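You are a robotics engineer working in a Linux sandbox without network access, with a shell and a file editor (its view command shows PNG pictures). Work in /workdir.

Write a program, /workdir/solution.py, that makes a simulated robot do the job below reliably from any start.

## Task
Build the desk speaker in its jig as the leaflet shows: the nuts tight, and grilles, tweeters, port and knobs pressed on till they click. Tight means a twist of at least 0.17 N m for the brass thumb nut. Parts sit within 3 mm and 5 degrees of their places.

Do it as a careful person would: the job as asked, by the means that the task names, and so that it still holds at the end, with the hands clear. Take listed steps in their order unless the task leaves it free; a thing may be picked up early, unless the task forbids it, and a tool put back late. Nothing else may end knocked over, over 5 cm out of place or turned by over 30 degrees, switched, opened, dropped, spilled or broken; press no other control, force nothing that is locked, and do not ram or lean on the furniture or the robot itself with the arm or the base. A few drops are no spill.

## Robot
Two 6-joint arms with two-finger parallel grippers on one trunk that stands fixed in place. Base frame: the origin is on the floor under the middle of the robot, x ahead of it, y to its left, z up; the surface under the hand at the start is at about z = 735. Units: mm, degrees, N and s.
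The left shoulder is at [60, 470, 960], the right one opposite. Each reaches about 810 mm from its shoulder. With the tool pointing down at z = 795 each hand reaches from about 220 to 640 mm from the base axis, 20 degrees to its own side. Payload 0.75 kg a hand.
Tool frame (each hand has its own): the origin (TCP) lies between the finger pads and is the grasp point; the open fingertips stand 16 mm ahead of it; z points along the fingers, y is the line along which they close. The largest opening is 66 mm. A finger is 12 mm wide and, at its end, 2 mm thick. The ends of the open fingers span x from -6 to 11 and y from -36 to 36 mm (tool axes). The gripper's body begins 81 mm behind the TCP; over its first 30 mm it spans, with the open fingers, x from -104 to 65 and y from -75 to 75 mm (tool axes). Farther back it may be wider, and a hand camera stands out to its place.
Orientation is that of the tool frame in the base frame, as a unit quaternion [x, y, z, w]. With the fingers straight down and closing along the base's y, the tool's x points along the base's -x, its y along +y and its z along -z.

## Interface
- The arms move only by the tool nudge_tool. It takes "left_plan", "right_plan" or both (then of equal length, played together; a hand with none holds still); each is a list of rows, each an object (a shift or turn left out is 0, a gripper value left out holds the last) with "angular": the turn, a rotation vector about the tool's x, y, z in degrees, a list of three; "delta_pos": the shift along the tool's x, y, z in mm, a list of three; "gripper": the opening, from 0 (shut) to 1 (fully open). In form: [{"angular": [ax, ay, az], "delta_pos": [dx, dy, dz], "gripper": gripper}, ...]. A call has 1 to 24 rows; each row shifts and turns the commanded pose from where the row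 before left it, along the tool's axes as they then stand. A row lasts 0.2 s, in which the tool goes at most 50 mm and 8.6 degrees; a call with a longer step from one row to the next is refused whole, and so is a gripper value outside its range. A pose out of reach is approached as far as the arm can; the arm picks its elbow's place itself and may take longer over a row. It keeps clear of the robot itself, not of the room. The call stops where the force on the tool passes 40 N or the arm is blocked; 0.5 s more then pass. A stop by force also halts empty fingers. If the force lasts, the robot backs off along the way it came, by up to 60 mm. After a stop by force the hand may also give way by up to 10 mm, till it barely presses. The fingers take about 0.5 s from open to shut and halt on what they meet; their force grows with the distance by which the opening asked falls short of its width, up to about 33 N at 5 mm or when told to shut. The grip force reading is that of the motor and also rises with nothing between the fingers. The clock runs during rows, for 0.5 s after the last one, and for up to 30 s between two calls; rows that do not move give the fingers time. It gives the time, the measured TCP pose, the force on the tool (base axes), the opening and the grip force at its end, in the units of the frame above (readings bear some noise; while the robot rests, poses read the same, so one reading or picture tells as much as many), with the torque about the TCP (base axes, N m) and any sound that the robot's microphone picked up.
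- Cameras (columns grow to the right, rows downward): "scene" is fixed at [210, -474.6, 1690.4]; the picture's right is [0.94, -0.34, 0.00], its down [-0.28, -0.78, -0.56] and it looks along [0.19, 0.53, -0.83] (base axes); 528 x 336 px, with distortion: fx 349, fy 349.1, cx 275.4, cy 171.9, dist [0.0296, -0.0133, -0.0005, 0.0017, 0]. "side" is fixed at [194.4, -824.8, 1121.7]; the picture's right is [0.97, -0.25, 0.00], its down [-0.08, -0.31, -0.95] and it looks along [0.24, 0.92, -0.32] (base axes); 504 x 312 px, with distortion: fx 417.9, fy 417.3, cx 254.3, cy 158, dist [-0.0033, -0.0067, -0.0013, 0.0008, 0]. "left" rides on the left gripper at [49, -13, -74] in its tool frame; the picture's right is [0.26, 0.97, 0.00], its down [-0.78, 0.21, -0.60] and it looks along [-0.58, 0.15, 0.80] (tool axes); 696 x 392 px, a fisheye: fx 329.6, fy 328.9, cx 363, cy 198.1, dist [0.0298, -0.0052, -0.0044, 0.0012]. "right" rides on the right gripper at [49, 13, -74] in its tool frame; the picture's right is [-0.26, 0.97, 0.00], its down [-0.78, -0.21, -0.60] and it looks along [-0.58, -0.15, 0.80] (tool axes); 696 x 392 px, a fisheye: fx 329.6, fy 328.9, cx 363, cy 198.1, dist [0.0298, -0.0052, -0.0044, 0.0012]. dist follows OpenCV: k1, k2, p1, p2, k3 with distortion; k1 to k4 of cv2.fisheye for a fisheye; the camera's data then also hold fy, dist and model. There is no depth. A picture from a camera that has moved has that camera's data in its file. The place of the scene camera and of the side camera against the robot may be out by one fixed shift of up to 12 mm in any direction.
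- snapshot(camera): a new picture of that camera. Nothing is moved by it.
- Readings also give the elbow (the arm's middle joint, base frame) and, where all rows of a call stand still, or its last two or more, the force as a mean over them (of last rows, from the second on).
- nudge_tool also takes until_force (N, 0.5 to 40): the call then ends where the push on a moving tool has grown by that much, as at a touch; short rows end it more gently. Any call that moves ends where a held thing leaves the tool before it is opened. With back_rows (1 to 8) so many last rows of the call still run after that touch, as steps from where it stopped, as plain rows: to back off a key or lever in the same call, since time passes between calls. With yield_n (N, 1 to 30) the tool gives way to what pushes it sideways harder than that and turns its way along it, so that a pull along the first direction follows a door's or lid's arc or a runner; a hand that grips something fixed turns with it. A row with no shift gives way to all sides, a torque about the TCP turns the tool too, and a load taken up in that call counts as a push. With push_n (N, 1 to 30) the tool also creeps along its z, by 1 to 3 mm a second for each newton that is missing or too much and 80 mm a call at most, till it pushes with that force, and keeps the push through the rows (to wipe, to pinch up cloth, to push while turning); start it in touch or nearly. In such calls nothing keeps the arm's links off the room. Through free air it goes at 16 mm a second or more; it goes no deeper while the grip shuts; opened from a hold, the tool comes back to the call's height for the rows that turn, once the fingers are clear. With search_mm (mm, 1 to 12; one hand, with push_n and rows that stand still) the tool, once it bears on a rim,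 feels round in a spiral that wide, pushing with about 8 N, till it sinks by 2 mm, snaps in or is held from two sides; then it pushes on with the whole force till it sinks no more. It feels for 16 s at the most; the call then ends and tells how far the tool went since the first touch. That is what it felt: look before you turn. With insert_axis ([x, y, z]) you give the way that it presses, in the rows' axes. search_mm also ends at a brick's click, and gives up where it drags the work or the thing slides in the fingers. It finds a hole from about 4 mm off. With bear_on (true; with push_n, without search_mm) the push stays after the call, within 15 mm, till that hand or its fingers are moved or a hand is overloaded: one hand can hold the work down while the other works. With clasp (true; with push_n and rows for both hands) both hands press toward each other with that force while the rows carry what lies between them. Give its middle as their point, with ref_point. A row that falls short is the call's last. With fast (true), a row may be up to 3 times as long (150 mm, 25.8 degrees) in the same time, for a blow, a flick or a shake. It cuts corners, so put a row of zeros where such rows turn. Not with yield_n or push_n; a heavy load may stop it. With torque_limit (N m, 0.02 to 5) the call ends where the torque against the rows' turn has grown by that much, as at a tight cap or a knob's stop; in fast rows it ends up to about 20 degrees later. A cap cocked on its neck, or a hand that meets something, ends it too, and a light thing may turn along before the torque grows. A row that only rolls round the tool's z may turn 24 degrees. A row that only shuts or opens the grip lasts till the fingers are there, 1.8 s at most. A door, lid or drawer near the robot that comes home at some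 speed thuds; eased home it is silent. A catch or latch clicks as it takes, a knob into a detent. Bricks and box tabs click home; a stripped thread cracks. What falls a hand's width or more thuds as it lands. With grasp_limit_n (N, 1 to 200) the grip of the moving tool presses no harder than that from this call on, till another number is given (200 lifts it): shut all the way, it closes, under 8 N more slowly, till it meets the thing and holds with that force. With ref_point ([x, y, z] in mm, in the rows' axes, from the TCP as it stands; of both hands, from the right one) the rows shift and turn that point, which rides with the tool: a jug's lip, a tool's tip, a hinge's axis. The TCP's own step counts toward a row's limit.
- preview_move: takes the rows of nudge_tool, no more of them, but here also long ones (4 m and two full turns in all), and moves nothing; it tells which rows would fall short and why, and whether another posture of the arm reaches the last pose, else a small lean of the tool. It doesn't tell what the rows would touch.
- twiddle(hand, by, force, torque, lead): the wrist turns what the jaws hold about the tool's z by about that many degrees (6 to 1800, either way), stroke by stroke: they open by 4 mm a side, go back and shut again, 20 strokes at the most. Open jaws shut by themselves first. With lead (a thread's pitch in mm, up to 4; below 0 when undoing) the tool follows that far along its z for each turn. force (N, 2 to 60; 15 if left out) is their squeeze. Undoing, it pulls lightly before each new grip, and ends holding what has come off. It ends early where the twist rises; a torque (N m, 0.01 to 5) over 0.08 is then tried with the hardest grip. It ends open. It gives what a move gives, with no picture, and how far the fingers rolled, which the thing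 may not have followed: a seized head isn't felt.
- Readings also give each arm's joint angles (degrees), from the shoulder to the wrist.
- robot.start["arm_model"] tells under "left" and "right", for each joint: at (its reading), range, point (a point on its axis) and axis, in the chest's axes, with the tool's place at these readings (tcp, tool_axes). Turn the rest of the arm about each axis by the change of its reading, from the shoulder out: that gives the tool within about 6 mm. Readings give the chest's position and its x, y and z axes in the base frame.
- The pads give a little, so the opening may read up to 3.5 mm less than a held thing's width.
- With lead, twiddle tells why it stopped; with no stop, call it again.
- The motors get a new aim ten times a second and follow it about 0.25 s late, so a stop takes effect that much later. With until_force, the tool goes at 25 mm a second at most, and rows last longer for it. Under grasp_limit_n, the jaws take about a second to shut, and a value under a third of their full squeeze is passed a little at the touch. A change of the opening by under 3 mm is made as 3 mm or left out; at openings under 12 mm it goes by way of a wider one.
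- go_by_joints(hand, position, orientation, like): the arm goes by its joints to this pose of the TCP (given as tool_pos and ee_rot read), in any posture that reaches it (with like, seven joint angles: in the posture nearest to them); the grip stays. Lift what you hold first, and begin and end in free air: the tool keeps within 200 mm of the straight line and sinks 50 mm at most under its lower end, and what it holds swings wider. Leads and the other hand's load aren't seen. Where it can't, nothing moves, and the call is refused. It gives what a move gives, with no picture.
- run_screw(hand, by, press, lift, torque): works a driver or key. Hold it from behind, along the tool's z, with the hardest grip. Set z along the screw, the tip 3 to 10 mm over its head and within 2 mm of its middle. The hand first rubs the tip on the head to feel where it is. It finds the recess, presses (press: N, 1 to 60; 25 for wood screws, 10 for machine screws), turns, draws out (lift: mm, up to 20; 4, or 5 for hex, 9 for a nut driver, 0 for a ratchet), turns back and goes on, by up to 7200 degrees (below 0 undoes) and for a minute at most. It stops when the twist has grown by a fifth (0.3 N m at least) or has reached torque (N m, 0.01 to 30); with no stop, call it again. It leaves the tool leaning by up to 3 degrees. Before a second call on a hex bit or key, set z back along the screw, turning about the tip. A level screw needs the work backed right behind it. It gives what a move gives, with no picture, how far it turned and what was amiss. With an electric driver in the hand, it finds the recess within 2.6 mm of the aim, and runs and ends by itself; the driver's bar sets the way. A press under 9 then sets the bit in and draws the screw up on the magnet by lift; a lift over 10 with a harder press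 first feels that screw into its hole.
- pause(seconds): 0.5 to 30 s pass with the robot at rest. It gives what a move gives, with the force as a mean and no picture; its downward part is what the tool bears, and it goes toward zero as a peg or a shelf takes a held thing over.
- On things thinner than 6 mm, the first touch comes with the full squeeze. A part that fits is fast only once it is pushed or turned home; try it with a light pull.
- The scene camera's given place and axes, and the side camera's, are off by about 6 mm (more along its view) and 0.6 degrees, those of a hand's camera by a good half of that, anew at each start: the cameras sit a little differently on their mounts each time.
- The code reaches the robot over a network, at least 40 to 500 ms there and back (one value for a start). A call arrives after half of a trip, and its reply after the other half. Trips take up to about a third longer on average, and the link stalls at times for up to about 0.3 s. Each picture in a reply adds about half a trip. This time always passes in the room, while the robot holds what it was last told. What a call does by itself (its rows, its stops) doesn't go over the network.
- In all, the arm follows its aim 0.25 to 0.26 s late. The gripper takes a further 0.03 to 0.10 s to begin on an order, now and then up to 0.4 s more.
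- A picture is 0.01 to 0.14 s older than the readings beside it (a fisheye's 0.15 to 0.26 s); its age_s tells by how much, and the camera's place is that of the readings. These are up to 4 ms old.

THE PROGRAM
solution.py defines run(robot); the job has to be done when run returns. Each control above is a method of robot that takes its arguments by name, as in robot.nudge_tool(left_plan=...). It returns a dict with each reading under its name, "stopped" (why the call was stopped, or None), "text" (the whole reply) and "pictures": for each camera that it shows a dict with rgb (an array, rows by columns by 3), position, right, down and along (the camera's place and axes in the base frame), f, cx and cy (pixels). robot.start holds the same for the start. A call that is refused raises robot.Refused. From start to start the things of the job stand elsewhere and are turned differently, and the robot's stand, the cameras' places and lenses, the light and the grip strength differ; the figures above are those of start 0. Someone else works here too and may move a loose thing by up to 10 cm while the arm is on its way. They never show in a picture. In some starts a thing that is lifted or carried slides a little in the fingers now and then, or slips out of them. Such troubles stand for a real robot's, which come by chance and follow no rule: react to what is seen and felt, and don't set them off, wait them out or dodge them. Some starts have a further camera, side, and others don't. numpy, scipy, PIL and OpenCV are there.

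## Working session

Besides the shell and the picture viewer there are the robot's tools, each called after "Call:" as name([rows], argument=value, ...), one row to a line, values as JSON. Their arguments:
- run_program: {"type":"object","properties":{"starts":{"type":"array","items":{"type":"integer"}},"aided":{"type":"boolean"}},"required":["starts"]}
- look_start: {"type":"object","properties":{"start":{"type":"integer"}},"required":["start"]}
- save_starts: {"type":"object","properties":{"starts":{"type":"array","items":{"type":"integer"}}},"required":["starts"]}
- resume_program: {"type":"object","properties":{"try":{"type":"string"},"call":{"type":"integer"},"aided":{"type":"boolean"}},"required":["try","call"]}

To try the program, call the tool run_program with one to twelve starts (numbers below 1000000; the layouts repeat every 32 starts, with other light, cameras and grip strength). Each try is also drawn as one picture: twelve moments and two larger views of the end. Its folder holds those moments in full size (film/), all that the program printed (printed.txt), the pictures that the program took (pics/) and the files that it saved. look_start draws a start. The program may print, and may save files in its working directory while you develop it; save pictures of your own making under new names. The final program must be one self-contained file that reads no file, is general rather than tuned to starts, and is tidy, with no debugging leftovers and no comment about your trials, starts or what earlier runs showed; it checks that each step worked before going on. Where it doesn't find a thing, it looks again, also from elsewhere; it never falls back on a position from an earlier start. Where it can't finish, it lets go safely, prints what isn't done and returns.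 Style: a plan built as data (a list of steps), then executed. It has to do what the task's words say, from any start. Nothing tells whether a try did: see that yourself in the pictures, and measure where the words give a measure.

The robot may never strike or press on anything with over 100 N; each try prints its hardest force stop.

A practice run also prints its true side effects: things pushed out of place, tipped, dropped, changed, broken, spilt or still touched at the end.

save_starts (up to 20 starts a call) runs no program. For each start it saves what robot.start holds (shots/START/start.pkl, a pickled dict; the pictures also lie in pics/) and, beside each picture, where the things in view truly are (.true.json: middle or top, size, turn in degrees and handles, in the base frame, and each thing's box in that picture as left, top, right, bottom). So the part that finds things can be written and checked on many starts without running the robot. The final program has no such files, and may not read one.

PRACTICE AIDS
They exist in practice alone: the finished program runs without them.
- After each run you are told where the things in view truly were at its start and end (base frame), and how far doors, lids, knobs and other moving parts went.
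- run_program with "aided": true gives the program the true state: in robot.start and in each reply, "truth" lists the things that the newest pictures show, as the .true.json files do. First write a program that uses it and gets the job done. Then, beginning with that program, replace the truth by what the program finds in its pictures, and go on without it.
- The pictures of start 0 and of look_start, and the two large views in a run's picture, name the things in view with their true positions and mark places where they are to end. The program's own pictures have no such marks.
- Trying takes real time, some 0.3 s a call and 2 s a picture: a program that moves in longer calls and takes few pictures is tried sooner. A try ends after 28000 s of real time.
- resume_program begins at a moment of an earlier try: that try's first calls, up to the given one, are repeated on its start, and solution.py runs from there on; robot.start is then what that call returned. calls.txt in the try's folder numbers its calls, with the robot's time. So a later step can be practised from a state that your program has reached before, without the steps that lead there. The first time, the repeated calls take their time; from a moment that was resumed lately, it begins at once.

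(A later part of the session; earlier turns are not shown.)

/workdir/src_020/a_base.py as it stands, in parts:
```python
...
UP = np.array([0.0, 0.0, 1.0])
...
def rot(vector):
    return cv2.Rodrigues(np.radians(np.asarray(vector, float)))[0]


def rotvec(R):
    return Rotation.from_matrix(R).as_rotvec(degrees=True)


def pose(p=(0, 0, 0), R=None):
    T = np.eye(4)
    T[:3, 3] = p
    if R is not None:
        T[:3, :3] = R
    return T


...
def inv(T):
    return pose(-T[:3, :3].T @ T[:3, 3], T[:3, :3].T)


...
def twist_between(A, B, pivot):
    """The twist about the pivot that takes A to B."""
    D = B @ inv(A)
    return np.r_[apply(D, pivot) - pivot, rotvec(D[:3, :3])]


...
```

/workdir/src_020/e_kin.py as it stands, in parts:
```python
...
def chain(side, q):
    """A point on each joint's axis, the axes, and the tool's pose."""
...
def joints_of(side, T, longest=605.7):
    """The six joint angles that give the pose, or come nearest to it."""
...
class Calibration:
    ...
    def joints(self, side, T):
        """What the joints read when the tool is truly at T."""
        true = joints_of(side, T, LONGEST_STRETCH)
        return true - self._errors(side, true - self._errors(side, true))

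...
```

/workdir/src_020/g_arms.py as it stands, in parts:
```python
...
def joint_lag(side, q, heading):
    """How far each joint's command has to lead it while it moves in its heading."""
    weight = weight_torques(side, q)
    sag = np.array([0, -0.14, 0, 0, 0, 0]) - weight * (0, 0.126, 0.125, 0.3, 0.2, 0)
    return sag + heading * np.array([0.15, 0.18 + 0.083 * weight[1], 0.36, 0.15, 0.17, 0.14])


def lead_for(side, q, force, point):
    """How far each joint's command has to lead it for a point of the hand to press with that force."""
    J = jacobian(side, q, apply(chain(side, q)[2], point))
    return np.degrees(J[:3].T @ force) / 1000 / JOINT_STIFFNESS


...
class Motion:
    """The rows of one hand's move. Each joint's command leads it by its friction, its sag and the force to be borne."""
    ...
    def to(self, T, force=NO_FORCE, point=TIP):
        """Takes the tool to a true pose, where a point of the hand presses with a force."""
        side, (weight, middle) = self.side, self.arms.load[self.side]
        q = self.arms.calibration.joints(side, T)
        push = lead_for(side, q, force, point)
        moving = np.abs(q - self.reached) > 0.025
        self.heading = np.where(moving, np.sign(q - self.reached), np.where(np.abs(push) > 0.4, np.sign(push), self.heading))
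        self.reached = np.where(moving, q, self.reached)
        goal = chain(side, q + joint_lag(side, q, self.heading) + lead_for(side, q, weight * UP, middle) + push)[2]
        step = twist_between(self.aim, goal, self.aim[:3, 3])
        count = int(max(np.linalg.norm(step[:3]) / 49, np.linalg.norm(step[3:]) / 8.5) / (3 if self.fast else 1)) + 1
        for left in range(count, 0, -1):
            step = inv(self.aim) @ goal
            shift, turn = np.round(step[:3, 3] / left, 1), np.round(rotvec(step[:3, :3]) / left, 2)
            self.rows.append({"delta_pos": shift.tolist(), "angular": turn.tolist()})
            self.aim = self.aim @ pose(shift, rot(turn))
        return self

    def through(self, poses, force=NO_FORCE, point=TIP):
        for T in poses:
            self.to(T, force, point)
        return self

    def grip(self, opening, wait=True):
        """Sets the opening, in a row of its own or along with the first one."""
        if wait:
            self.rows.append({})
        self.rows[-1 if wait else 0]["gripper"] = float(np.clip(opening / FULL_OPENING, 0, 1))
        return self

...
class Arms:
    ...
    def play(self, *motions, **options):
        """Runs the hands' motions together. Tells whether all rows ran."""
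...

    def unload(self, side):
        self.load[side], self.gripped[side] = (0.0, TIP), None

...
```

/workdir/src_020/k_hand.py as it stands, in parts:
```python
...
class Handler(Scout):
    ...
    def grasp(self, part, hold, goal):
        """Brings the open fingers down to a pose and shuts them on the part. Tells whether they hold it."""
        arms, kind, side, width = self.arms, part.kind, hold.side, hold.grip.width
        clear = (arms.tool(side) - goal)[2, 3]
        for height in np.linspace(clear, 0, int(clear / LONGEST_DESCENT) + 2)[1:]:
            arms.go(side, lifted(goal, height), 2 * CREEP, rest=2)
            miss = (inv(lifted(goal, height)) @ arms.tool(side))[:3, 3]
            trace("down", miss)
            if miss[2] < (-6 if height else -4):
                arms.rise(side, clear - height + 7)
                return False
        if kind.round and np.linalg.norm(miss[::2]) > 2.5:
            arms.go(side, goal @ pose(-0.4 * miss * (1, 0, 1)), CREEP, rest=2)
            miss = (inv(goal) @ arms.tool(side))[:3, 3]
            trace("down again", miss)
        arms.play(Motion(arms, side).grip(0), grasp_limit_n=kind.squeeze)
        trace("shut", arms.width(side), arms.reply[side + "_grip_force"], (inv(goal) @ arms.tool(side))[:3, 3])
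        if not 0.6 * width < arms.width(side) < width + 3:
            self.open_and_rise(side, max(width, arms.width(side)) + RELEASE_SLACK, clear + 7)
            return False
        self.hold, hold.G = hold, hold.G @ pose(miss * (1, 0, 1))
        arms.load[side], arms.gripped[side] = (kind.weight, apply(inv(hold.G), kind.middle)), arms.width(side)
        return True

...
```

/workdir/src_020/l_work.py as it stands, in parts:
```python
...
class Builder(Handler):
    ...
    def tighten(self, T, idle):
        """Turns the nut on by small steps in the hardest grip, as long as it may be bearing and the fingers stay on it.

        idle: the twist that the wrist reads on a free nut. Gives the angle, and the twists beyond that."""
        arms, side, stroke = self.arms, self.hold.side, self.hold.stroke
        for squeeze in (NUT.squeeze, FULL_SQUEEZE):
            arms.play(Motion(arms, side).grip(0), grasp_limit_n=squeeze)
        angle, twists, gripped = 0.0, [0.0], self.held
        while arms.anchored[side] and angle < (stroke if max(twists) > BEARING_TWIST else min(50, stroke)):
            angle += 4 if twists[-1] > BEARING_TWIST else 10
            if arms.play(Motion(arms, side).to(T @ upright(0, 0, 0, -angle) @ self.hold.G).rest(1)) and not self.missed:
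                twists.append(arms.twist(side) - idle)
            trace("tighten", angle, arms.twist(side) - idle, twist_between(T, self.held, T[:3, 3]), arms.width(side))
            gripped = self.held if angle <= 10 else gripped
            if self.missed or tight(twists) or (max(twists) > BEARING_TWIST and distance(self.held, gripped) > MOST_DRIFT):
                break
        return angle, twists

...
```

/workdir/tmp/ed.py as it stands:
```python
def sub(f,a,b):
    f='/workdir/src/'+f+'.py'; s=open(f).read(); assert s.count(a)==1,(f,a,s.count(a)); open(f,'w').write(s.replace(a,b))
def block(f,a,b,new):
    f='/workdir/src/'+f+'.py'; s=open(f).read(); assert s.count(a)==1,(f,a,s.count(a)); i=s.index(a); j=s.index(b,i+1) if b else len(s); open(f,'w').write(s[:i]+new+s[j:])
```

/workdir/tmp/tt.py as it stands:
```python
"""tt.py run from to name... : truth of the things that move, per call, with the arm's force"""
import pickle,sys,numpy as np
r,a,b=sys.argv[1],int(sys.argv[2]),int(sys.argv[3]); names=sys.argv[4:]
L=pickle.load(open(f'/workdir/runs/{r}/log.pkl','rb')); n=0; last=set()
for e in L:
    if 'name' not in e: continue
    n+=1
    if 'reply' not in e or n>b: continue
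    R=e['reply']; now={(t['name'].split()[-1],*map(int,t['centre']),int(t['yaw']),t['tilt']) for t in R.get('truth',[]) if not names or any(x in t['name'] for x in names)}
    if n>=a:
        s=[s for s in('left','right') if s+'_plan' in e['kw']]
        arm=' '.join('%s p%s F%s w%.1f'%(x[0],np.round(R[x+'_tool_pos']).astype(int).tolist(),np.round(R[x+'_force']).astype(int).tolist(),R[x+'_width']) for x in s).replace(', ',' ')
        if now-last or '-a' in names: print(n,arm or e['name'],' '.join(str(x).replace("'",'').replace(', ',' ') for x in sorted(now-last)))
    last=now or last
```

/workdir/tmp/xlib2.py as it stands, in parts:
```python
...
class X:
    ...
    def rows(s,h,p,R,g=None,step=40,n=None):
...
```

```bash
cd /workdir/src; cat i_plan* m_run*; cat ../tmp/devtail.py; cat ../tmp/n4.py
```

```text
# ---------------------------------------------------------------------------------------------
# Choosing how to hold a part, and by which way it gets to its place
# ---------------------------------------------------------------------------------------------

PICK_SLACK, RELEASE_SLACK = 11.0, 6.0
RELAY_COST, HOPELESS = 5.0, 40.0
LONGEST_STROKE, LEFT_TILT = 240, 8
BACKED_OFF = pose((15, 0, -70))
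SHOULDER_MOUNT = (174.0, 362.0)  # it reaches so far ahead, from so far aside on
HAND_CORNERS = [(x, s * y, z) for x, y, z in ((76, 30, -85), (34, 75, -81), (-32, 75, -81), (-104, 25, -98)) for s in SIGNS]


class Slant:
    """A turn of a part about its lowest corner, with a shift that keeps that corner off the walls till it is so deep.

    righting: row by row, the shares of the turn and of the shift, and a swing to the side in degrees."""

    def __init__(self, corner, turn, shift, depth=0.0, righting=()):
        self.corner, self.turn, self.shift = (np.array(vector, float) for vector in (corner, turn, shift))
        self.depth, self.righting = depth, righting

    def pose(self, turn=1.0, shift=1.0, swing=0.0):
        return shifted(turned(pose(), rot_z(swing) @ rot(turn * self.turn), self.corner), shift * self.shift)


SQUARE = Slant((0, 0, 0), (0, 0, 0), (0, 0, 0))


class Step:
    """A part and its seat in the cabinet's axes.

    entry: how far over the seat it may first touch. finish: how it is fixed there.
    release: how it lies in the seat when it is let go. slant: how it is held to get one corner in first.
    hover: where it is held for the first look, from its first touch. stop: another seat to change grip in.
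    slack: how far aside of the seat it may show at the end."""

    def __init__(self, kind, seat, entry=0.0, finish="set_down", release=SQUARE, slant=SQUARE, hover=(0, 0, 9),
                 stop=None, slack=4.5):
        self.kind, self.entry, self.finish, self.slant, self.slack = kind, entry, finish, slant, slack
        self.seat, self.hover = pose(seat) if np.ndim(seat) == 1 else seat, np.array(hover, float)
        self.release = self.seat @ release.pose()
        self.stop = stop and Step(kind, stop, entry, finish, release, slant, hover)

    def approach(self, cabinet):
        return shifted(cabinet @ self.release @ self.slant.pose(), self.entry * UP + self.hover)


class Hold:
    """A hand on a part. G is the tool's pose in the part's axes; stroke is how far it can turn the part in its seat."""

    def __init__(self, side, grip, turn):
        self.side, self.grip, self.pitch, self.stroke = side, grip, turn[1], 0
        self.G = self.planned = grip.tool(*turn)
        self.cost = grip.cost + 0.05 * max(self.pitch, -2 * self.pitch)


class Leg:
    """One carry, to a step's seat. At each end the part counts as turned within its symmetry as the hold needs."""

    def __init__(self, cost, hold=None, step=None, first_turn=None, last_turn=None):
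        self.cost, self.hold, self.step, self.first_turn, self.last_turn = cost, hold, step, first_turn, last_turn


def posture_cost(side, T, longest, lowest):
    """What it counts against a pose that the arm is near its limits there."""
    spare = longest - stretch(side, T)
    x, y, _ = apply(T, HAND_CORNERS).T
    if spare < 2 or np.any((x < SHOULDER_MOUNT[0]) & (np.abs(y) > SHOULDER_MOUNT[1])):
        return np.inf
    _, lift, elbow, roll, bend, spin = joints_of(side, T)
    if lift > lowest or elbow > 165 or abs(roll) > 115 or not 24 < bend < 118 or abs(spin) > 158:
        return np.inf
    return max(0, 16 - spare) / 6 + max(0, lift - lowest + 5) / 3 + max(0, 50 - bend) / 12 + (spin / 110) ** 2


def shortlist(table):
    """The two cheapest holds for each arm and pitch, the cheapest first."""
    holds = []
    for hold in sorted(table, key=lambda hold: table[hold][0]):
        if sum((other.side, other.pitch) == (hold.side, hold.pitch) for other in holds) < 2:
            holds.append(hold)
    return holds


class Planner:
    """Its tables give, for each hold that works at a place, the cost and the part's best turn for it."""

    def __init__(self, bench, part):
        self.bench, self.part, self.kind, self.relief = bench, part, part.kind, bench.relief(part)
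        self.limits = {side: (bench.calibration.longest(side), bench.calibration.lowest(side)) for side in SIDES}
        self.turns = [upright(0, 0, 0, -yaw) for yaw in range(0, 360, self.kind.period)]
        self.holds = [Hold(side, grip, turn) for side in SIDES for grip in self.kind.grips for turn in grip.turns]

    def cost(self, hold, T, approach, slack, bound=np.inf):
        side, grasp = hold.side, T @ hold.G
        cost = posture_cost(side, approach @ hold.G, *self.limits[side]) + hold.cost
        if cost >= bound or any(np.isinf(posture_cost(side, U, *self.limits[side])) for U in (grasp, grasp @ BACKED_OFF)):
            return np.inf
        for failed in self.bench.awkward:
            twist = twist_between(failed, grasp, failed[:3, 3])
            cost += 4 * np.exp(-np.sum(np.square(twist / (60, 60, 60, 20, 20, 20))))
        return cost + self.relief.penalty(apply(grasp, hand_points(side, min(FULL_OPENING, hold.grip.width + slack))))

    def table(self, holds, T, approach, slack):
        table = {}
        for hold in holds:
            for turn in self.turns:
                bound = table.get(hold, (np.inf,))[0]
                cost = self.cost(hold, T @ turn, approach @ turn, slack, bound)
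                if cost < bound:
                    table[hold] = cost, turn
        return table

    def taking(self, holds, T):
        return self.table(holds, T, lifted(T, self.kind.height + 10), PICK_SLACK)

    def hardship(self, T):
        """The cost of the easiest way to take the part from a pose."""
        return min([HOPELESS] + [cost for cost, _ in self.taking(self.holds, T).values()])

    def giving(self, holds, step):
        cabinet = self.bench.cabinet
        if step.finish == "sweep":
            return self.sweeping(holds, [cabinet @ step.along(run, 0) for run in np.linspace(0, step.length, 20)])
        if step.finish == "screw_on":
            return self.turning(holds, cabinet @ step.release, step.approach(cabinet))
        table = self.table(holds, cabinet @ step.release, step.approach(cabinet), RELEASE_SLACK)
        if step.finish == "bed_down":
            return {hold: (cost + max(0, abs(hold.pitch) - 14), turn) for hold, (cost, turn) in table.items()}
        return table

    def sweeping(self, holds, poses):
        """A sweep costs as much as its worst pose."""
        table = self.table(holds, poses[0], lifted(poses[0], RIM), 0)
        return {hold: (max([cost] + [self.cost(hold, T, T, 0) for T in poses]), turn) for hold, (cost, turn) in table.items()}

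    def turning(self, holds, T, approach):
        """For a nut, the best turn is the one from which the hand can go on clockwise the farthest."""
        table = {}
        for hold in holds:
            costs = [self.cost(hold, T @ turn, approach @ turn, PICK_SLACK) for turn in self.turns] * 2
            spins = [joints_of(hold.side, T @ turn @ hold.G)[5] for turn in self.turns] * 2
            for first, turn in enumerate(self.turns):
                for last in range(first + 1, first + LONGEST_STROKE // self.kind.period + 1):
                    if abs(spins[last] - spins[last - 1]) > 60:
                        break
                    stroke = (last - first) * self.kind.period
                    cost = max(costs[first:last + 1]) + 500 / stroke
                    if cost < table.get(hold, (np.inf,))[0]:
                        table[hold], hold.stroke = (cost, turn), stroke
        return table

    def free_places(self):
        """Free places on the table between the arms."""
        angle = np.linspace(0, 2 * np.pi, 24, False)
        disc = np.vstack([r * np.c_[np.cos(angle), np.sin(angle), 0 * angle] for r in np.linspace(0, self.kind.radius, 5)])
        places = []
        for aside, back in product(sorted(range(-200, 201, 20), key=abs), (190, 165, 140, 115)):
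            T = upright(self.bench.cabinet[0, 3] - back, aside, TABLE)
            if all(distance(T, U) > 30 for U in places) and self.relief.depths(apply(T, disc))[-1] < 0:
                places.append(T)
        return places

    def stops(self, step):
        """Where the part may be put down for a while: a free seat, or a free place on the table."""
        cabinet = self.bench.cabinet
        seats = [stop for stop in [step.stop]
                 if stop and all(distance(part.T, cabinet @ stop.seat) > 20 for part in self.bench.parts)]
        places = self.free_places()[:12] if self.kind.foot == TABLE else []
        return seats + [Step(self.kind, inv(cabinet) @ T @ upright(0, 0, 0, yaw), hover=(0, 0, 14))
                        for T in places for yaw in range(0, self.kind.period, 30)]

    def righting(self):
        """The carry to a free place that turns a toppled part the farthest toward its feet. It falls the rest of the way."""
        kind, taking, best = self.kind, self.taking(self.holds, self.part.T), Leg(np.inf)
        places = [T @ upright(0, 0, 0, yaw) for T in self.free_places()[::2] if T[0, 3] > TRUNK_FRONT + 75
                  for yaw in range(0, 360, 30)]
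        wanted = min(kind.tilt - LEFT_TILT, TOPPLED_PITCHES[-1] - TOPPLED_PITCHES[0])
        for hold in shortlist(taking):
            room = {1: TOPPLED_PITCHES[-1] - hold.pitch, -1: hold.pitch - TOPPLED_PITCHES[0], 0: 0}[round(hold.G[1, 1])]
            raised = kind.shape.resting(kind.tilt - min(wanted, room)) @ inv(kind.shape.P)
            so_far = taking[hold][0] + 0.4 * max(0, wanted - room)
            for T in places:
                cost = so_far + self.cost(hold, T @ raised, lifted(T @ raised, 14), RELEASE_SLACK, best.cost - so_far)
                if cost < best.cost:
                    step = Step(kind, inv(self.bench.cabinet) @ T @ raised, finish="tip_down", hover=(0, 0, 14))
                    best = Leg(cost, hold, step, taking[hold][1], pose())
        return best

    def first_leg(self, step):
        """The first carry of the best way to a step's seat, straight or by a stop where the grip is changed."""
        if self.kind.tilt:
            return self.righting()
        taking, giving = self.taking(self.holds, self.part.T), self.giving(self.holds, step)
        best = min((Leg(taking[hold][0] + giving[hold][0], hold, step, taking[hold][1], giving[hold][1])
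                    for hold in taking if hold in giving), key=lambda leg: leg.cost, default=Leg(np.inf))
        first, second = shortlist(taking), shortlist(giving)
        if first and second and best.cost > taking[first[0]][0] + giving[second[0]][0] + RELAY_COST:
            for stop in self.stops(step):
                again = self.taking(second, self.bench.cabinet @ stop.seat)
                onward = RELAY_COST + min((again[hold][0] + giving[hold][0] for hold in again), default=np.inf)
                for hold, (cost, turn) in self.giving(first, stop).items():
                    if taking[hold][0] + cost + onward < best.cost:
                        best = Leg(taking[hold][0] + cost + onward, hold, stop, taking[hold][1], turn)
        return best if best.cost < np.inf else Leg(np.inf)


# ---------------------------------------------------------------------------------------------
# The plan, in the leaflet's order
# ---------------------------------------------------------------------------------------------

# The fingers have room beside the battery only while they lean away from the near wall.
LEANING = Slant((18.5, 0, 0), (0, 15, 0), (-0.7, 0, 0))
# A pad is let fall the last bit, from a hand that leans away from the divider.
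PAD_RELEASES = {s: Slant((0, 0, 0), (-4 * s, 0, 0), (0, 0, 12)) for s in SIGNS}
TO_THE_WALL = [(1, 0.5), (1, 0), (1, -0.2), (0.85, -0.2), (0.7, -0.3)]
BATTERY_CORNER = Slant((18.5, 33, 0), (-4, 0, 0), (-2, -3, 0), 5,
                       TO_THE_WALL + [(0.55, -0.4), (0.4, -0.5), (0.2, -0.5), (0, -0.5)])
# A divider's far end swings to and fro as it comes down, to find its slot.
DIVIDER_CORNER = Slant((-60.4, 0, 0), (0, -8, 0), (2.5, 0, 0), 11,
                       TO_THE_WALL + [(0.6 - 0.6 * row / 16, -0.6, 2 * np.sin(row * np.pi / 4)) for row in range(17)])

PLAN = [
    Step(BATTERY, (-26, 0, FLOOR), 7.5, "lay_in", release=LEANING, slant=BATTERY_CORNER, hover=(0, 0, 28)),
    Step(AMPLIFIER, (31, 0, FLOOR), 9.0, "lay_in", hover=(-3, 0, 28)),
    Step(DIVIDER, (0, -42, FLOOR), 61.0, "slide_in", slant=DIVIDER_CORNER, stop=(0, 42, FLOOR)),
    Step(DIVIDER, (0, 42, FLOOR), 61.0, "slide_in", slant=DIVIDER_CORNER),
    *[Step(PAD, (0, s * 84.5, FLOOR), 49.0, "bed_down", release=PAD_RELEASES[s]) for s in (-1, 1)],
    Step(BAFFLE, (0, 0, RIM), 20.0, "lay_in", hover=(36, 0, 28), slack=8),
    *[Step(NUT, (x, y, FACE), 8.3, "screw_on", hover=(0, 0, 22)) for x, y in STUDS],
    *[Step(DRIVER, (-18, y, FACE - 21), 21.0, "lay_in") for y in (78, -78)],
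    *[Step(GRILLE, (-18, y, FACE), 9.0, "click_in") for y in (78, -78)],
    Step(PORT, (-26, 0, FACE - 35.4), 35.4, "click_in"),
    *[Step(TWEETER, (38, y, FACE - 10.5), 10.5, "click_in") for y in (78, -78)],
    *[Step(KNOB, (39, y, FACE + 1), 13.0, "click_in") for y in (16, -16)],
]


def run(robot):
    builder, left = Builder(robot), list(PLAN)
    try:
        builder.survey()
        builder.prepare(PLAN)
        while left:
            builder.fit(left[0])
            left.pop(0)
    except Trouble as trouble:
        print(f"Stopped: {trouble}. Not fitted: {', '.join(step.kind.name for step in left)}.")
    builder.withdraw()


# ---- development only ----
import pickle as _pickle, traceback as _traceback, time as _time
np.set_printoptions(suppress=True, precision=2, linewidth=250)
_LOG, _STATE = [], {"calls": 0, "time": 0.0, "file": None}


def _short(x):
    if isinstance(x, (float, np.floating)): return "%.2f" % x
    if isinstance(x, np.ndarray): return "[" + " ".join("%.1f" % v if abs(v) >= 10 else "%.2f" % v for v in x.ravel()) + "]"
    if isinstance(x, tuple): return "(" + " ".join(map(_short, x)) + ")"
    return str(x)


def trace(*a):
    if _STATE["file"] is None: _STATE["file"] = open("trace.txt", "w")
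    print("%d %.0fs" % (_STATE["calls"], _STATE["time"]), *map(_short, a), file=_STATE["file"], flush=True)


def trace_fit(tag, view, things, others=()):
    im = (255 * (np.clip(view.image, 0, 255) / 255.) ** .8 * np.where(view.free, 1, .8)[..., None]).astype(np.uint8)[..., ::-1]
    z = cv2.warpAffine(im, np.array([[2, 0, 0], [0, 2, 0]], float), (1392, 784), flags=cv2.INTER_CUBIC)
    for sh, T in things:
        rows, st = sh.seen(view, T, [o for o in others if o[1] is not T], most=5000)
        if not len(rows): continue
        px, n = view.normals(apply(T, rows[:, :3]), rows[:, 3:6] @ T[:3, :3].T); off, m = view.edge_offsets(px, n, st, 2)
        for p, o, k in zip(px, off, m):
            cv2.circle(z, tuple(np.rint(p * 32).astype(int)), 18, (0, 255, 0) if abs(o) < 1 and k > .02 else (255, 0, 255), -1, cv2.LINE_AA, 4)
    cv2.imwrite("o%04d_%s.jpg" % (_STATE["calls"], tag), z, [cv2.IMWRITE_JPEG_QUALITY, 85])
    _LOG.append(dict(fit=tag, call=_STATE["calls"], side=view.side, q=view.q, cam=view.T, tool=view.tool, poses=[T for _, T in things]))


class _Proxy:
    def __init__(self, robot):
        self._robot, self.start, self.Refused = robot, robot.start, robot.Refused
        _LOG.append(dict(start=self._slim(robot.start)))

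    @staticmethod
    def _slim(r):
        r = dict(r)
        if r.get("pictures"): r["pictures"] = {c: {k: v for k, v in p.items() if k != "rgb"} for c, p in r["pictures"].items()}
        return r

    def __getattr__(self, name):
        def call(**kw):
            _STATE["calls"] += 1
            if _STATE["time"] > _STATE.get("limit", 2750): raise RuntimeError("time limit")
            try: r = getattr(self._robot, name)(**kw)
            except self.Refused as e:
                trace("REFUSED", name, str(e)[:200]); _LOG.append(dict(name=name, kw=kw, refused=str(e))); raise
            _STATE["time"] = r.get("time", _STATE["time"])
            _LOG.append(dict(name=name, kw=kw, reply=self._slim(r)))
            odd = [l for l in r["text"].split("\n") if l and not (l.startswith(("left_", "right_", "chest", "time", "stops so far")) or "joints allow" in l)]
            if name != "snapshot" and (odd or r.get("stopped")): trace("SAID", name, r.get("stopped"), " | ".join(odd)[:420])
            return r
        return call


_FULL = list(PLAN)


def _variant_short():
    _STATE["limit"] = 900


def _variant_drop():
    _STATE["limit"], _STATE["drop"] = 1000, True


def _drop_test(builder):
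    arms, bench = builder.arms, builder.bench
    rng = np.random.default_rng(int(sum(arms.robot.start["left_tool_pos"])))
    kinds = [NUT, DRIVER, GRILLE, PORT, TWEETER, KNOB]
    for kind in [kinds[i] for i in rng.permutation(6)]:
        try:
            options = []
            for part in bench.loose(kind):
                planner = Planner(bench, part)
                taking, places = planner.taking(planner.holds, part.T), [T for T in planner.free_places() if T[0, 3] > TRUNK_FRONT + 85][:5]
                for hold in shortlist(taking):
                    for T, yaw, pitch in product(places, range(-90, 91, 30), (70, 55, 40)):
                        U = pose(T[:3, 3] + 75 * UP, pointing(yaw, pitch))
                        options.append((taking[hold][0] + posture_cost(hold.side, U, *planner.limits[hold.side]) + 0.1 * abs(pitch - hold.pitch - 65)
                                        + planner.relief.penalty(apply(U, hand_points(hold.side, 66))), part, hold, taking[hold][1], U, pitch))
            cost, part, hold, turn, U, pitch = min(options, key=lambda o: o[0])
            trace("DROP", kind.name, cost, hold.side, hold.pitch, pitch, U[:3, 3])
            builder.pick(part, Leg(0, hold, None, turn, pose()))
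            builder.travel(hold.side, U, part)
            arms.unload(hold.side)
            arms.play(Motion(arms, hold.side).grip(66).rest(8))
            part = builder.recover(part, kind)
            for _ in range(4):
                if part.kind is kind: break
                try: builder.attempt(*builder.choose(Step(kind, (0, 0, 0)), [part]))
                except Trouble as trouble: trace("TROUBLE", kind.name, trouble)
                part = builder.recover(part, kind)
            trace("RESULT", part.kind.name, part.T[:3, 3])
        except (Trouble, ValueError) as trouble:
            trace("FAILED", kind.name, trouble)
            with suppress(Trouble): builder.put_down()


def _run(robot):
    builder = Builder(robot)
    builder.survey()
    if _STATE.get("drop"): return _drop_test(builder)
    try: builder.prepare(_FULL)
    except Trouble as trouble:
        print(trouble); trace("FAILED prepare", trouble)
        with suppress(Trouble): builder.put_down()
    for step in PLAN:
        try:
            builder.fit(step)
        except Trouble as trouble:
            print(trouble); trace("FAILED", step.kind.name, trouble)
            with suppress(Trouble): builder.put_down()
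    builder.withdraw()


def run(robot):
    global PLAN
    key = tuple(round(v) for v in robot.start["left_tool_pos"])
    near = [k for k in _STEPS if np.abs(np.subtract(k, key)).max() < 3] or [k for k in _STEPS if k == (0, 0, 0)]
    if near:
        PLAN = [PLAN[i] for i in _STEPS[near[0]][0]]
        for name in _STEPS[near[0]][1]: globals()['_variant_' + name]()
    began = _time.time()
    try: _run(_Proxy(robot))
    except Exception: print(_traceback.format_exc()[-900:])
    finally:
        print("robot %.0f s, real %.0f s, %d calls" % (_STATE["time"], _time.time() - began, _STATE["calls"]))
        _pickle.dump(_LOG, open("log.pkl", "wb"))
"""contact offsets against the true stud; capture; pad jumps"""
import pickle,numpy as np,sys,re,glob,os
from scipy.spatial.transform import Rotation
np.set_printoptions(suppress=True,precision=1,linewidth=200)
def nums(s): return np.array([float(x) for x in re.findall(r'-?\d+\.?\d*',s)])
rows=[]
for r in sorted(os.path.basename(d) for n in sys.argv[1:] for d in glob.glob(f'/workdir/runs/{n}_start*') if os.path.isdir(d)):
    L=[e for e in pickle.load(open(f'/workdir/runs/{r}/log.pkl','rb')) if 'name' in e]
    tr={}
    for l in open(f'/workdir/runs/{r}/trace.txt'):
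        w=l.split()
        if w and w[0].isdigit(): tr.setdefault(int(w[0]),[]).append(w[2:])
    legs=[(n,t) for n in sorted(tr) for t in tr[n] if t[0]=='LEG']
    def get(n,name): return [np.array(t['centre']+[t['yaw'],t['tilt']]) for t in L[n-1].get('reply',{}).get('truth',[]) if name in t['name']]
    for (n,t),(m,_) in zip(legs,legs[1:]+[(len(L),0)]):
        if t[1]!='nut' or t[3]!='screw_on': continue
        side=t[4]; seat=nums(' '.join(t[7:]))[4:6]
        later=[p[:2] for k in range(n,len(L)) for p in get(k,'nut') if np.linalg.norm(p[:2]-seat)<8 and 820<=p[2]<=826 and p[4]==0][:40]
        if len(later)<10: continue
        S=np.mean(later,0); s='%s %d %s p%s:'%(r[1:3]+r[9:],n,side[0],t[5]); last=None; seq=[]
        for k in range(n+1,m):
            N=[p for p in get(k,'nut') if np.linalg.norm(p[:2]-seat)<12]
            if not N or L[k-1]['name']=='snapshot': continue
            R=Rotation.from_quat(L[k-1]['reply'][side+'_ee_rot']).as_matrix(); y=R[:2,1]/np.linalg.norm(R[:2,1]); x=np.array([-y[1],y[0]]); x*=np.sign(x@R[:2,0])
            o=N[0][:2]-S; h=N[0][2]-820; tag=''.join(q[0][0] for q in tr.get(k,[]) if q[0] in('settle','feed','lean','scrub','stroke')).replace('s','S' if any(q[0]=='settle' for q in tr.get(k,[])) else 's')
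            P=sorted(get(k,'pad'),key=lambda p:p[1]); B=get(k,'baffle')
            seq.append((tag,o@x,o@y,h,N[0][4],np.array(P)[:,:2] if len(P)==2 else None))
            if h<=6 and N[0][4]<1.5 and np.linalg.norm(o)<2: break
        if not seq or seq[0][3]<9: continue
        P=[q[5] for q in seq if q[5] is not None]; j=np.linalg.norm(P[-1]-P[0],axis=1).max() if P else -1
        show=[q for q in seq if q[3]<=11][-5:] if seq[-1][3]<=6 else [q for q in seq if q[3]<=11][:5]
        if len(show)<2: show=seq[-2:]
        print(s,' '.join('%s(%.0f %.0f h%d%s)'%(q[0],q[1],q[2],q[3],' t%d'%q[4] if q[4]>1 else '') for q in show).replace('-0 ','0 '),'J%.1f'%j)
```

```bash
cd /workdir/tmp; cat ed.py; cat > e21.py <<'EOF'
exec(open('ed.py').read())
block('g_arms', '''        goal = chain(side, q + joint_lag(side, q, self.heading)''', '''    def through(self, poses''', '''        return self.command(q + joint_lag(side, q, self.heading) + lead_for(side, q, weight * UP, middle) + push)

    def command(self, q):
        goal = chain(self.side, q)[2]
        step = twist_between(self.aim, goal, self.aim[:3, 3])
        count = int(max(np.linalg.norm(step[:3]) / 49, np.linalg.norm(step[3:]) / 8.5) / (3 if self.fast else 1)) + 1
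        for left in range(count, 0, -1):
            step = inv(self.aim) @ goal
            shift, turn = np.round(step[:3, 3] / left, 1), np.round(rotvec(step[:3, :3]) / left, 2)
            self.rows.append({"delta_pos": shift.tolist(), "angular": turn.tolist()})
            self.aim = self.aim @ pose(shift, rot(turn))
        return self

    def onward(self, poses):
        """Goes on the way that the tool came, with the lead that the command now has."""
        lead = joints_of(self.side, self.aim) - self.reached
        for T in poses:
            self.command(self.arms.calibration.joints(self.side, T) + lead)
        return self

''')
sub('g_arms', '''    def unload(self, side):''', '''    def squeeze(self, side, force):
        self.play(Motion(self, side).grip(0), grasp_limit_n=force)

    def unload(self, side):''')
sub('k_hand', '''arms.play(Motion(arms, side).grip(0), grasp_limit_n=kind.squeeze)''', '''arms.squeeze(side, kind.squeeze)''')
sub('l_work', '''            arms.play(Motion(arms, side).grip(0), grasp_limit_n=squeeze)
''', '''            arms.squeeze(side, squeeze)
''')
EOF
python e21.py; sed -n 95,135p ../src/g_arms.py; grep -n "def joints" -A12 ../src/e_kin.py; grep -n "class ToppledKind" -A22 ../src/d_models.py; grep -n "^NUT" -A6 ../src/d_models.py
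```

```text
def sub(f,a,b):
    f='/workdir/src/'+f+'.py'; s=open(f).read(); assert s.count(a)==1,(f,a,s.count(a)); open(f,'w').write(s.replace(a,b))
def block(f,a,b,new):
    f='/workdir/src/'+f+'.py'; s=open(f).read(); assert s.count(a)==1,(f,a,s.count(a)); i=s.index(a); j=s.index(b,i+1) if b else len(s); open(f,'w').write(s[:i]+new+s[j:])
        q = self.arms.calibration.joints(side, T)
        push = lead_for(side, q, force, point)
        moving = np.abs(q - self.reached) > 0.025
        self.heading = np.where(moving, np.sign(q - self.reached), np.where(np.abs(push) > 0.4, np.sign(push), self.heading))
        self.reached = np.where(moving, q, self.reached)
        return self.command(q + joint_lag(side, q, self.heading) + lead_for(side, q, weight * UP, middle) + push)

    def command(self, q):
        goal = chain(self.side, q)[2]
        step = twist_between(self.aim, goal, self.aim[:3, 3])
        count = int(max(np.linalg.norm(step[:3]) / 49, np.linalg.norm(step[3:]) / 8.5) / (3 if self.fast else 1)) + 1
        for left in range(count, 0, -1):
            step = inv(self.aim) @ goal
            shift, turn = np.round(step[:3, 3] / left, 1), np.round(rotvec(step[:3, :3]) / left, 2)
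            self.rows.append({"delta_pos": shift.tolist(), "angular": turn.tolist()})
            self.aim = self.aim @ pose(shift, rot(turn))
        return self

    def onward(self, poses):
        """Goes on the way that the tool came, with the lead that the command now has."""
        lead = joints_of(self.side, self.aim) - self.reached
        for T in poses:
            self.command(self.arms.calibration.joints(self.side, T) + lead)
        return self

    def through(self, poses, force=NO_FORCE, point=TIP):
        for T in poses:
            self.to(T, force, point)
        return self

    def grip(self, opening, wait=True):
        """Sets the opening, in a row of its own or along with the first one."""
        if wait:
            self.rows.append({})
        self.rows[-1 if wait else 0]["gripper"] = float(np.clip(opening / FULL_OPENING, 0, 1))
        return self

    def rest(self, count):
        self.rows += [{} for _ in range(count)]
        return self

41:def joints_of(side, T, longest=605.7):
42-    """The six joint angles that give the pose, or come nearest to it."""
43-    w = wrist_of(T) - SHOULDER[side]
44-    upper, crook = np.linalg.norm(UPPER_ARM), np.arctan2(UPPER_ARM[0], UPPER_ARM[2])
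45-    cosine = (min(w @ w, longest ** 2) - upper ** 2 - FOREARM ** 2) / (2 * upper * FOREARM)
46-    bend = np.arccos(np.clip(cosine, -1, 1))
47-    lift = np.arctan2(np.hypot(w[0], w[1]), w[2]) - np.arctan2(FOREARM * np.sin(bend), upper + FOREARM * cosine)
48-    arm = np.degrees([np.arctan2(w[1], w[0]), lift - crook, bend + crook])
49-    M = (rot_z(arm[0]) @ rot_y(arm[1] + arm[2])).T @ T[:3, :3]
50-    hand = np.arctan2(M[1, 2], M[0, 2]), np.arccos(np.clip(M[2, 2], -1, 1)), np.arctan2(M[2, 1], -M[2, 0])
51-    return np.r_[arm, np.degrees(hand)]
52-
53-
--
112:    def joints(self, side, T):
113-        """What the joints read when the tool is truly at T."""
114-        true = joints_of(side, T, LONGEST_STRETCH)
115-        return true - self._errors(side, true - self._errors(side, true))
116-
117-    def longest(self, side):
118-        """How far the wrist truly is from the shoulder at the straightest that the elbow goes."""
119-        return stretch(side, chain(side, np.array([0, 0, STRAIGHTEST_ELBOW + self._own(side)[2], 0, 0, 0]))[2])
120-
121-    def lowest(self, side):
122-        """How far the shoulder truly goes down, in degrees."""
123-        return LOWEST_SHOULDER + self._own(side)[1]
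124-
102:class ToppledKind(Kind):
103-    """A round part as it lies on its side or on its top. The fingers take it across its widest rim, or by its ends."""
104-
105-    def __init__(self, kind, tilt):
106-        shape, width, grips = Toppled(kind.shape, tilt), kind.size[0], []
107-        pinch = apply(shape.P, (kind.grips[0].point + kind.level * UP) / 2)
108-        for yaw, pitch in product((0, 180), TOPPLED_PITCHES):
109-            R = pointing(yaw, pitch)
110-            point = pinch + R @ (TIP - PINCH) - TIP_HALF_WIDTH * abs(R[2, 0]) * UP
111-            grips.append(Grip((*point[:2], max(point[2], 1.5)), width, (yaw,), (pitch,)))
112-        if 80 < tilt < 100:
113-            grips.append(Grip((0, 0, width / 2 - 5), 2 * shape.high[0], (90, -90)))
114-        size, period = ((width,), 15) if tilt == 180 else (2 * shape.high[:2], 360)
115-        super().__init__(f"toppled {kind.name}", shape, (pinch[2], *size), kind.colour, period, grips)
116-        self.tilt = tilt
117-
118-
119-def round_kind(name, solids, level, diameter, colour, grip_height, plain=False, **more):
120-    return Kind(name, Shape(solids, 1.5, plain), (level, diameter), colour, 15, [Grip((0, 0, grip_height), diameter)], **more)
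121-
122-
123-CABINET = Kind("cabinet", Shape(cabinet_solids()), (RIM, 140, 280), (150, 110, 70), 180, [])
124-CLOSED_CABINET = Shape(closed_cabinet_solids())
149:NUT = round_kind("nut", [cylinder(0, 0, (0, 3.8), 13.8, BRASS), cylinder(0, 0, (3.8, 12.2), 24.2, BRASS),
150-                         *[spot(0, 0, z, 6.2, (130, 100, 30)) for z in (-0.02, 12.2)]],
151-                 12.2, 24.5, BRASS, 3.0, plain=True, squeeze=LIGHT_SQUEEZE)
152-DRIVER = round_kind("driver", [cylinder(0, 0, (0, 11), 32, BLACK), cylinder(0, 0, (11, 16), 33, BLACK, False),
153-                               cylinder(0, 0, (16, 21.6), 38, BLACK, False), cylinder(0, 0, (21.6, 29.1), 51.6, SILVER),
154-                               spot(0, 0, 32.1, 42, SILVER)], 29.1, 51.6, SILVER, 22.0, plain=True)
155-GRILLE = round_kind("grille", [cylinder(0, 0, (0, 14.2), 58, (45, 45, 45)), cylinder(0, 0, (-0.02, 0), 54, (12, 12, 12), False),
```

```bash
cd /workdir/tmp; awk '$1>=185 && $1<=235' ../runs/020_start66/trace.txt | cut -c1-200; python tt.py 020_start66 185 225 pad | tail -45
```

```text
186 439s down [-0.26 -0.24 0.13]
187 441s shut 39.60 2.80 [-1.48 -0.12 0.42]
192 450s held pad 0.67 44 [-0.60 0.66 1.24 0.07 0.83 0.13] 0.66 [-0.99 0.27 2.25 -0.01 0.29 -0.13]
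192 450s host 0.63 177 [-1.09 1.67 0.79 0.13 0.19 0.32]
192 450s line up [-1.67 2.31 0.62 0.34 -0.93 0.66]
193 453s feed 49.87 [0.03 0.06 50.7 -0.02 0.28 -0.12]
194 455s feed 46.21 [-0.42 -0.19 46.8 -0.05 0.28 -0.07]
195 457s feed 42.30 [-0.85 -0.82 40.2 -0.11 0.19 0.10]
196 459s feed 26.20 [-1.51 -2.47 22.3 -0.75 0.59 -0.12]
197 461s feed 8.25 [-0.37 0.17 7.71 0.04 0.31 -0.18]
198 463s feed 3.21 [-0.40 -0.59 1.23 0.00 0.02 -0.07]
199 465s feed -2.00 [0.06 0.71 -0.66 0.11 -0.11 0.31]
200 467s settle [0.32 -0.08 -1.05 -0.08 -0.07 0.00]
201 467s host 0.50 127 [-0.88 0.56 0.69 0.46 0.12 -0.10]
202 469s settle [0.09 0.76 -0.74 -0.10 -0.05 0.06]
203 471s settle [-0.63 -0.22 -0.28 -0.26 0.04 0.05]
204 472s settle [-0.56 -0.21 0.14 -0.21 0.04 0.04]
205 474s settle [0.22 0.16 0.03 0.07 0.10 0.04]
210 482s host 0.62 383 [-0.90 0.20 -0.70 0.40 -0.04 0.50]
210 482s seated pad 1.00 41 0.92 [2.64 -0.81 0.22 -0.08 -0.04 0.15]
212 488s down [-0.59 2.51 -3.13]
213 493s shut 0.00 0.30 [-4.88 -2.85 0.75]
218 501s host 0.66 395 [-1.11 -1.34 -0.38 0.33 0.05 0.47]
218 501s seated pad 0.94 44 0.85 [6.14 14.5 -0.85 -0.04 0.42 -0.27]
218 501s TROUBLE pad it sits askew
218 501s FAILED pad the pad is out of reach
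218 501s LEG pad 1.43 bed_down left 0 0 [615.4 548.2 735.0] 60.78 [527.2 166.1 743.1] 0.06
223 513s sight pad 0.85 107 0.80 [2.10 -1.64 -1.60 -0.01 0.10 -0.15]
225 519s down [0.02 0.17 0.79]
226 521s shut 39.80 2.80 [1.62 1.99 6.90]
231 531s held pad 0.43 42 [0.44 0.13 -1.88 -0.20 2.20 0.08] 0.70 [-1.67 -0.06 -2.73 0.13 -3.84 0.23]
231 531s host 0.80 292 [-1.54 -1.59 -0.18 -0.06 0.28 0.02]
231 531s line up [-5.70 -2.15 -2.54 -0.10 3.91 -0.07]
233 534s held pad 0.67 64 [0.01 -0.03 0.06 0.07 -0.10 0.12] 0.77 [0.44 -0.05 0.31 0.01 -1.28 0.24]
233 534s host 0.77 262 [-1.71 -1.35 -0.03 0.01 0.34 0.10]
233 534s line up [-0.05 0.22 0.87 0.08 0.05 0.07]
234 537s feed 49.63 [-0.89 0.21 47.8 0.11 0.33 -0.02]
235 539s feed 43.26 [-0.00 0.14 43.6 -0.01 0.06 -0.02]
187 r p[341 111 772] F[-5 -9 4] w39.6 (pad 338 118 749 -180 0)
188 r p[342 112 799] F[3 6 -3] w36.5 (pad 339 120 776 -180 0)
189 r p[341 112 867] F[1 1 -4] w36.5 (pad 339 119 844 -179 0)
190 r p[528 -9 865] F[-9 -12 -1] w36.5 (pad 532 -8 841 90 4)
191 r p[528 -8 848] F[-2 -2 2] w36.5 (pad 533 -7 823 89 4)
193 r p[526 -6 844] F[11 12 -2] w36.5 (pad 531 -5 820 90 4)
194 r p[526 -6 840] F[8 9 -3] w36.5 (pad 531 -5 816 90 4)
195 r p[526 -7 834] F[-2 -1 2] w36.5 (pad 530 -5 810 90 4)
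196 r p[525 -8 816] F[-2 -4 2] w36.5 (pad 530 -7 792 90 3)
197 r p[526 -6 801] F[1 2 2] w36.5 (pad 531 -4 777 90 4)
198 r p[526 -7 795] F[2 2 2] w36.5 (pad 531 -5 771 90 4)
199 r p[526 -5 793] F[-8 -10 4] w36.5 (pad 531 -4 769 91 4)
200 r p[527 -6 793] F[-3 -4 2] w36.5 (pad 531 -4 768 90 4)
202 r p[527 -6 793] F[8 10 -4] w36.5 (pad 532 -5 769 90 4)
203 r p[526 -7 793] F[13 15 -5] w36.5 (pad 531 -6 769 90 4)
205 r p[527 -7 794] F[-9 -10 2] w36.5 (pad 532 -5 769 90 4)
206 r p[525 -6 848] F[1 4 -4] w49.5 (pad 532 -4 758 90 0)
212 r p[529 -3 789] F[-8 -10 5] w47.3 (pad 532 -2 758 90 0)
213 r p[535 -8 787] F[0 -2 3] w0.0 (pad 534 13 756 90 0)
214 r p[533 -7 810] F[1 2 -5] w50.6 (pad 534 11 758 90 0)
```

```bash
cd /workdir/runs; for d in 017_start* 018_start* 019_start* 020_start*; do [ -f $d/trace.txt ] && awk -v d=$d '/ LEG /{leg=$0; p=$8} /seated pad/{s=1} /LEG/{s=0} s&&/ down \[/{dn=$0} s&&/ shut /{sub(/.* down/,"",dn); print d, "p"p, dn, $4; dn=""}' $d/trace.txt; done | sort -k5 -n | awk '{print}' | head -70; grep -n "^PAD\|def pad_shape" -A5 ../src/d_models.py; grep -n "def cabinet_solids" -A16 ../src/d_models.py
```

```text
017_start11 p24  [-3.38 0.72 -3.52] 0.00
017_start13 p24  [-2.89 -0.79 -3.27] 0.40
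020_start66 p24  [-0.59 2.51 -3.13] 0.00
020_start70 p8  [-1.24 -0.08 -2.64] 42.30
018_start39 p16  [-0.96 0.98 -2.63] 40.70
020_start72 p0  [-0.77 3.15 -2.43] 41.50
018_start41 p8  [0.07 1.18 -2.28] 41.80
018_start41 p8  [0.29 2.37 -2.27] 40.90
018_start36 p0  [0.76 0.58 -2.26] 41.00
018_start45 p0  [-1.02 -2.27 -2.23] 42.90
018_start36 p0  [0.87 -1.61 -2.18] 38.70
018_start41 p8  [1.69 2.61 -2.06] 39.50
017_start12 p0  [2.20 1.91 -1.91] 42.50
018_start36 p0  [0.60 1.36 -1.83] 41.60
018_start37 p0  [-0.47 -0.95 -1.58] 41.80
018_start41 p0  [0.47 -2.09 -1.56] 40.70
018_start33 p0  [0.03 -3.18 -1.50] 41.90
017_start0 p8  [-1.69 2.10 -1.48] 41.60
020_start74 p8  [1.85 2.54 -1.41] 41.50
020_start72 p0  [0.36 1.77 -1.37] 40.50
018_start41 p0  [-2.40 2.39 -1.34] 39.70
020_start66 p0  [-0.02 -0.92 -1.34] 40.50
017_start6 p8  [3.52 2.87 -1.26] 42.60
018_start48 p8  [0.08 1.03 -1.11] 40.30
018_start41 p8  [-1.24 0.04 -0.97] 41.60
020_start75 p8  [3.60 2.82 -0.97] 40.30
020_start72 p0  [-0.74 -0.57 -0.93] 41.20
018_start37 p8  [1.88 2.22 -0.92] 42.10
020_start72 p8  [-0.07 0.68 -0.87] 41.00
020_start70 p0  [-0.49 -1.31 -0.86] 41.90
020_start79 p0  [0.48 -0.05 -0.85] 41.40
020_start85 p0  [-1.41 -0.62 -0.68] 39.90
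017_start14 p8  [0.34 0.39 -0.66] 42.00
020_start78 p0  [0.34 -0.84 -0.66] 41.70
020_start75 p8  [1.41 -0.98 -0.62] 41.10
020_start74 p8  [3.10 1.28 -0.58] 40.60
020_start88 p0  [-0.03 -0.14 -0.55] 41.00
020_start75 p8  [2.55 2.67 -0.37] 40.00
018_start37 p8  [2.63 2.65 -0.31] 40.00
020_start78 p0  [0.48 -0.73 -0.13] 39.80
018_start41 p0  [0.16 -0.48 -0.07] 39.50
020_start78 p0  [0.33 0.47 -0.02] 43.10
018_start36 p0  [-1.20 0.06 0.00] 41.90
020_start75 p8  [3.29 2.05 0.02] 41.30
017_start11 p24  [0.60 -0.31 0.05] 39.80
020_start72 p0  [0.90 -1.20 0.13] 40.80
017_start6 p8  [1.01 1.64 0.20] 41.30
018_start33 p0  [0.32 -0.60 0.25] 41.70
018_start36 p0  [0.96 0.18 0.25] 38.70
020_start70 p8  [-0.11 0.05 0.29] 39.60
020_start82 p8  [-0.70 0.37 0.74] 42.90
020_start70 p0  [2.76 -0.19 0.89] 40.70
017_start14 p8  [3.81 2.08 3.62] 42.30
61:def pad_shape(width):
62-    return Cushion(78, width, 28, FOAM)
63-
64-
65-FULL_SQUEEZE, LIGHT_SQUEEZE = 200, 6
66-OUTWARD_PITCHES = (0, 8, 16, 20, 24, 28, 32, 40)
--
145:PAD = Kind("pad", pad_shape(45.5), (28, 78, 46), FOAM, 180,
146-           [Grip((x, 0, z), 44, pitches=[pitch for pitch in PITCHES if abs(x - 0.85 * pitch) <= 22],
147-                 cost=0.02 * abs(x) + 0.4 * (z - 18)) for x in (0, 7, -7, 14, -14) for z in (18, 21)],
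148-           weight=0.0, squeeze=LIGHT_SQUEEZE, crisp=False)
149-NUT = round_kind("nut", [cylinder(0, 0, (0, 3.8), 13.8, BRASS), cylinder(0, 0, (3.8, 12.2), 24.2, BRASS),
150-                         *[spot(0, 0, z, 6.2, (130, 100, 30)) for z in (-0.02, 12.2)]],
18:def cabinet_solids():
19-    solids = [box((-61, 61), (-131, 131), (0, FLOOR), (200, 160, 110), False)]
20-    solids += [cylinder(x, y, (RIM, STUD_TOP), 5, SILVER) for x, y in STUDS]
21-    for s in SIGNS:
22-        solids += [box((s * 61, s * 70), (-140, 140), (0, RIM), WALNUT),
23-                   box((-61, 61), (s * 131, s * 140), (0, RIM), WALNUT),
24-                   box((s * 60.99, s * 61), (-131, 131), (FLOOR, FLOOR + 0.01), WALNUT),
25-                   box((-61, 61), (s * 130.99, s * 131), (FLOOR, FLOOR + 0.01), WALNUT),
26-                   cylinder(16, s * 21, (FLOOR, 17.7), 4, (170, 115, 20)),
27-                   box((-48.2, -3.8), (s * 33.9, s * 36.7), (FLOOR, 16.3), BLACK),
28-                   box((-48.2, -45.4), (s * 14.4, s * 36.7), (FLOOR, 16.3), BLACK),
29-                   box((-6.6, -3.8), (s * 14.4, s * 36.7), (FLOOR, 16.3), BLACK)]
30-        for u in SIGNS:
31-            solids += [box((u * 39.3, u * 61), (s * 109.3, s * 131), (FLOOR, RIM), PLY)]
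32-            solids += [box((u * 55.1, u * 61), (s * 42 + k * 3.4, s * 42 + k * 8.5), (FLOOR, 66.9), PLY)
33-                       for k in SIGNS]
34-    return solids
```

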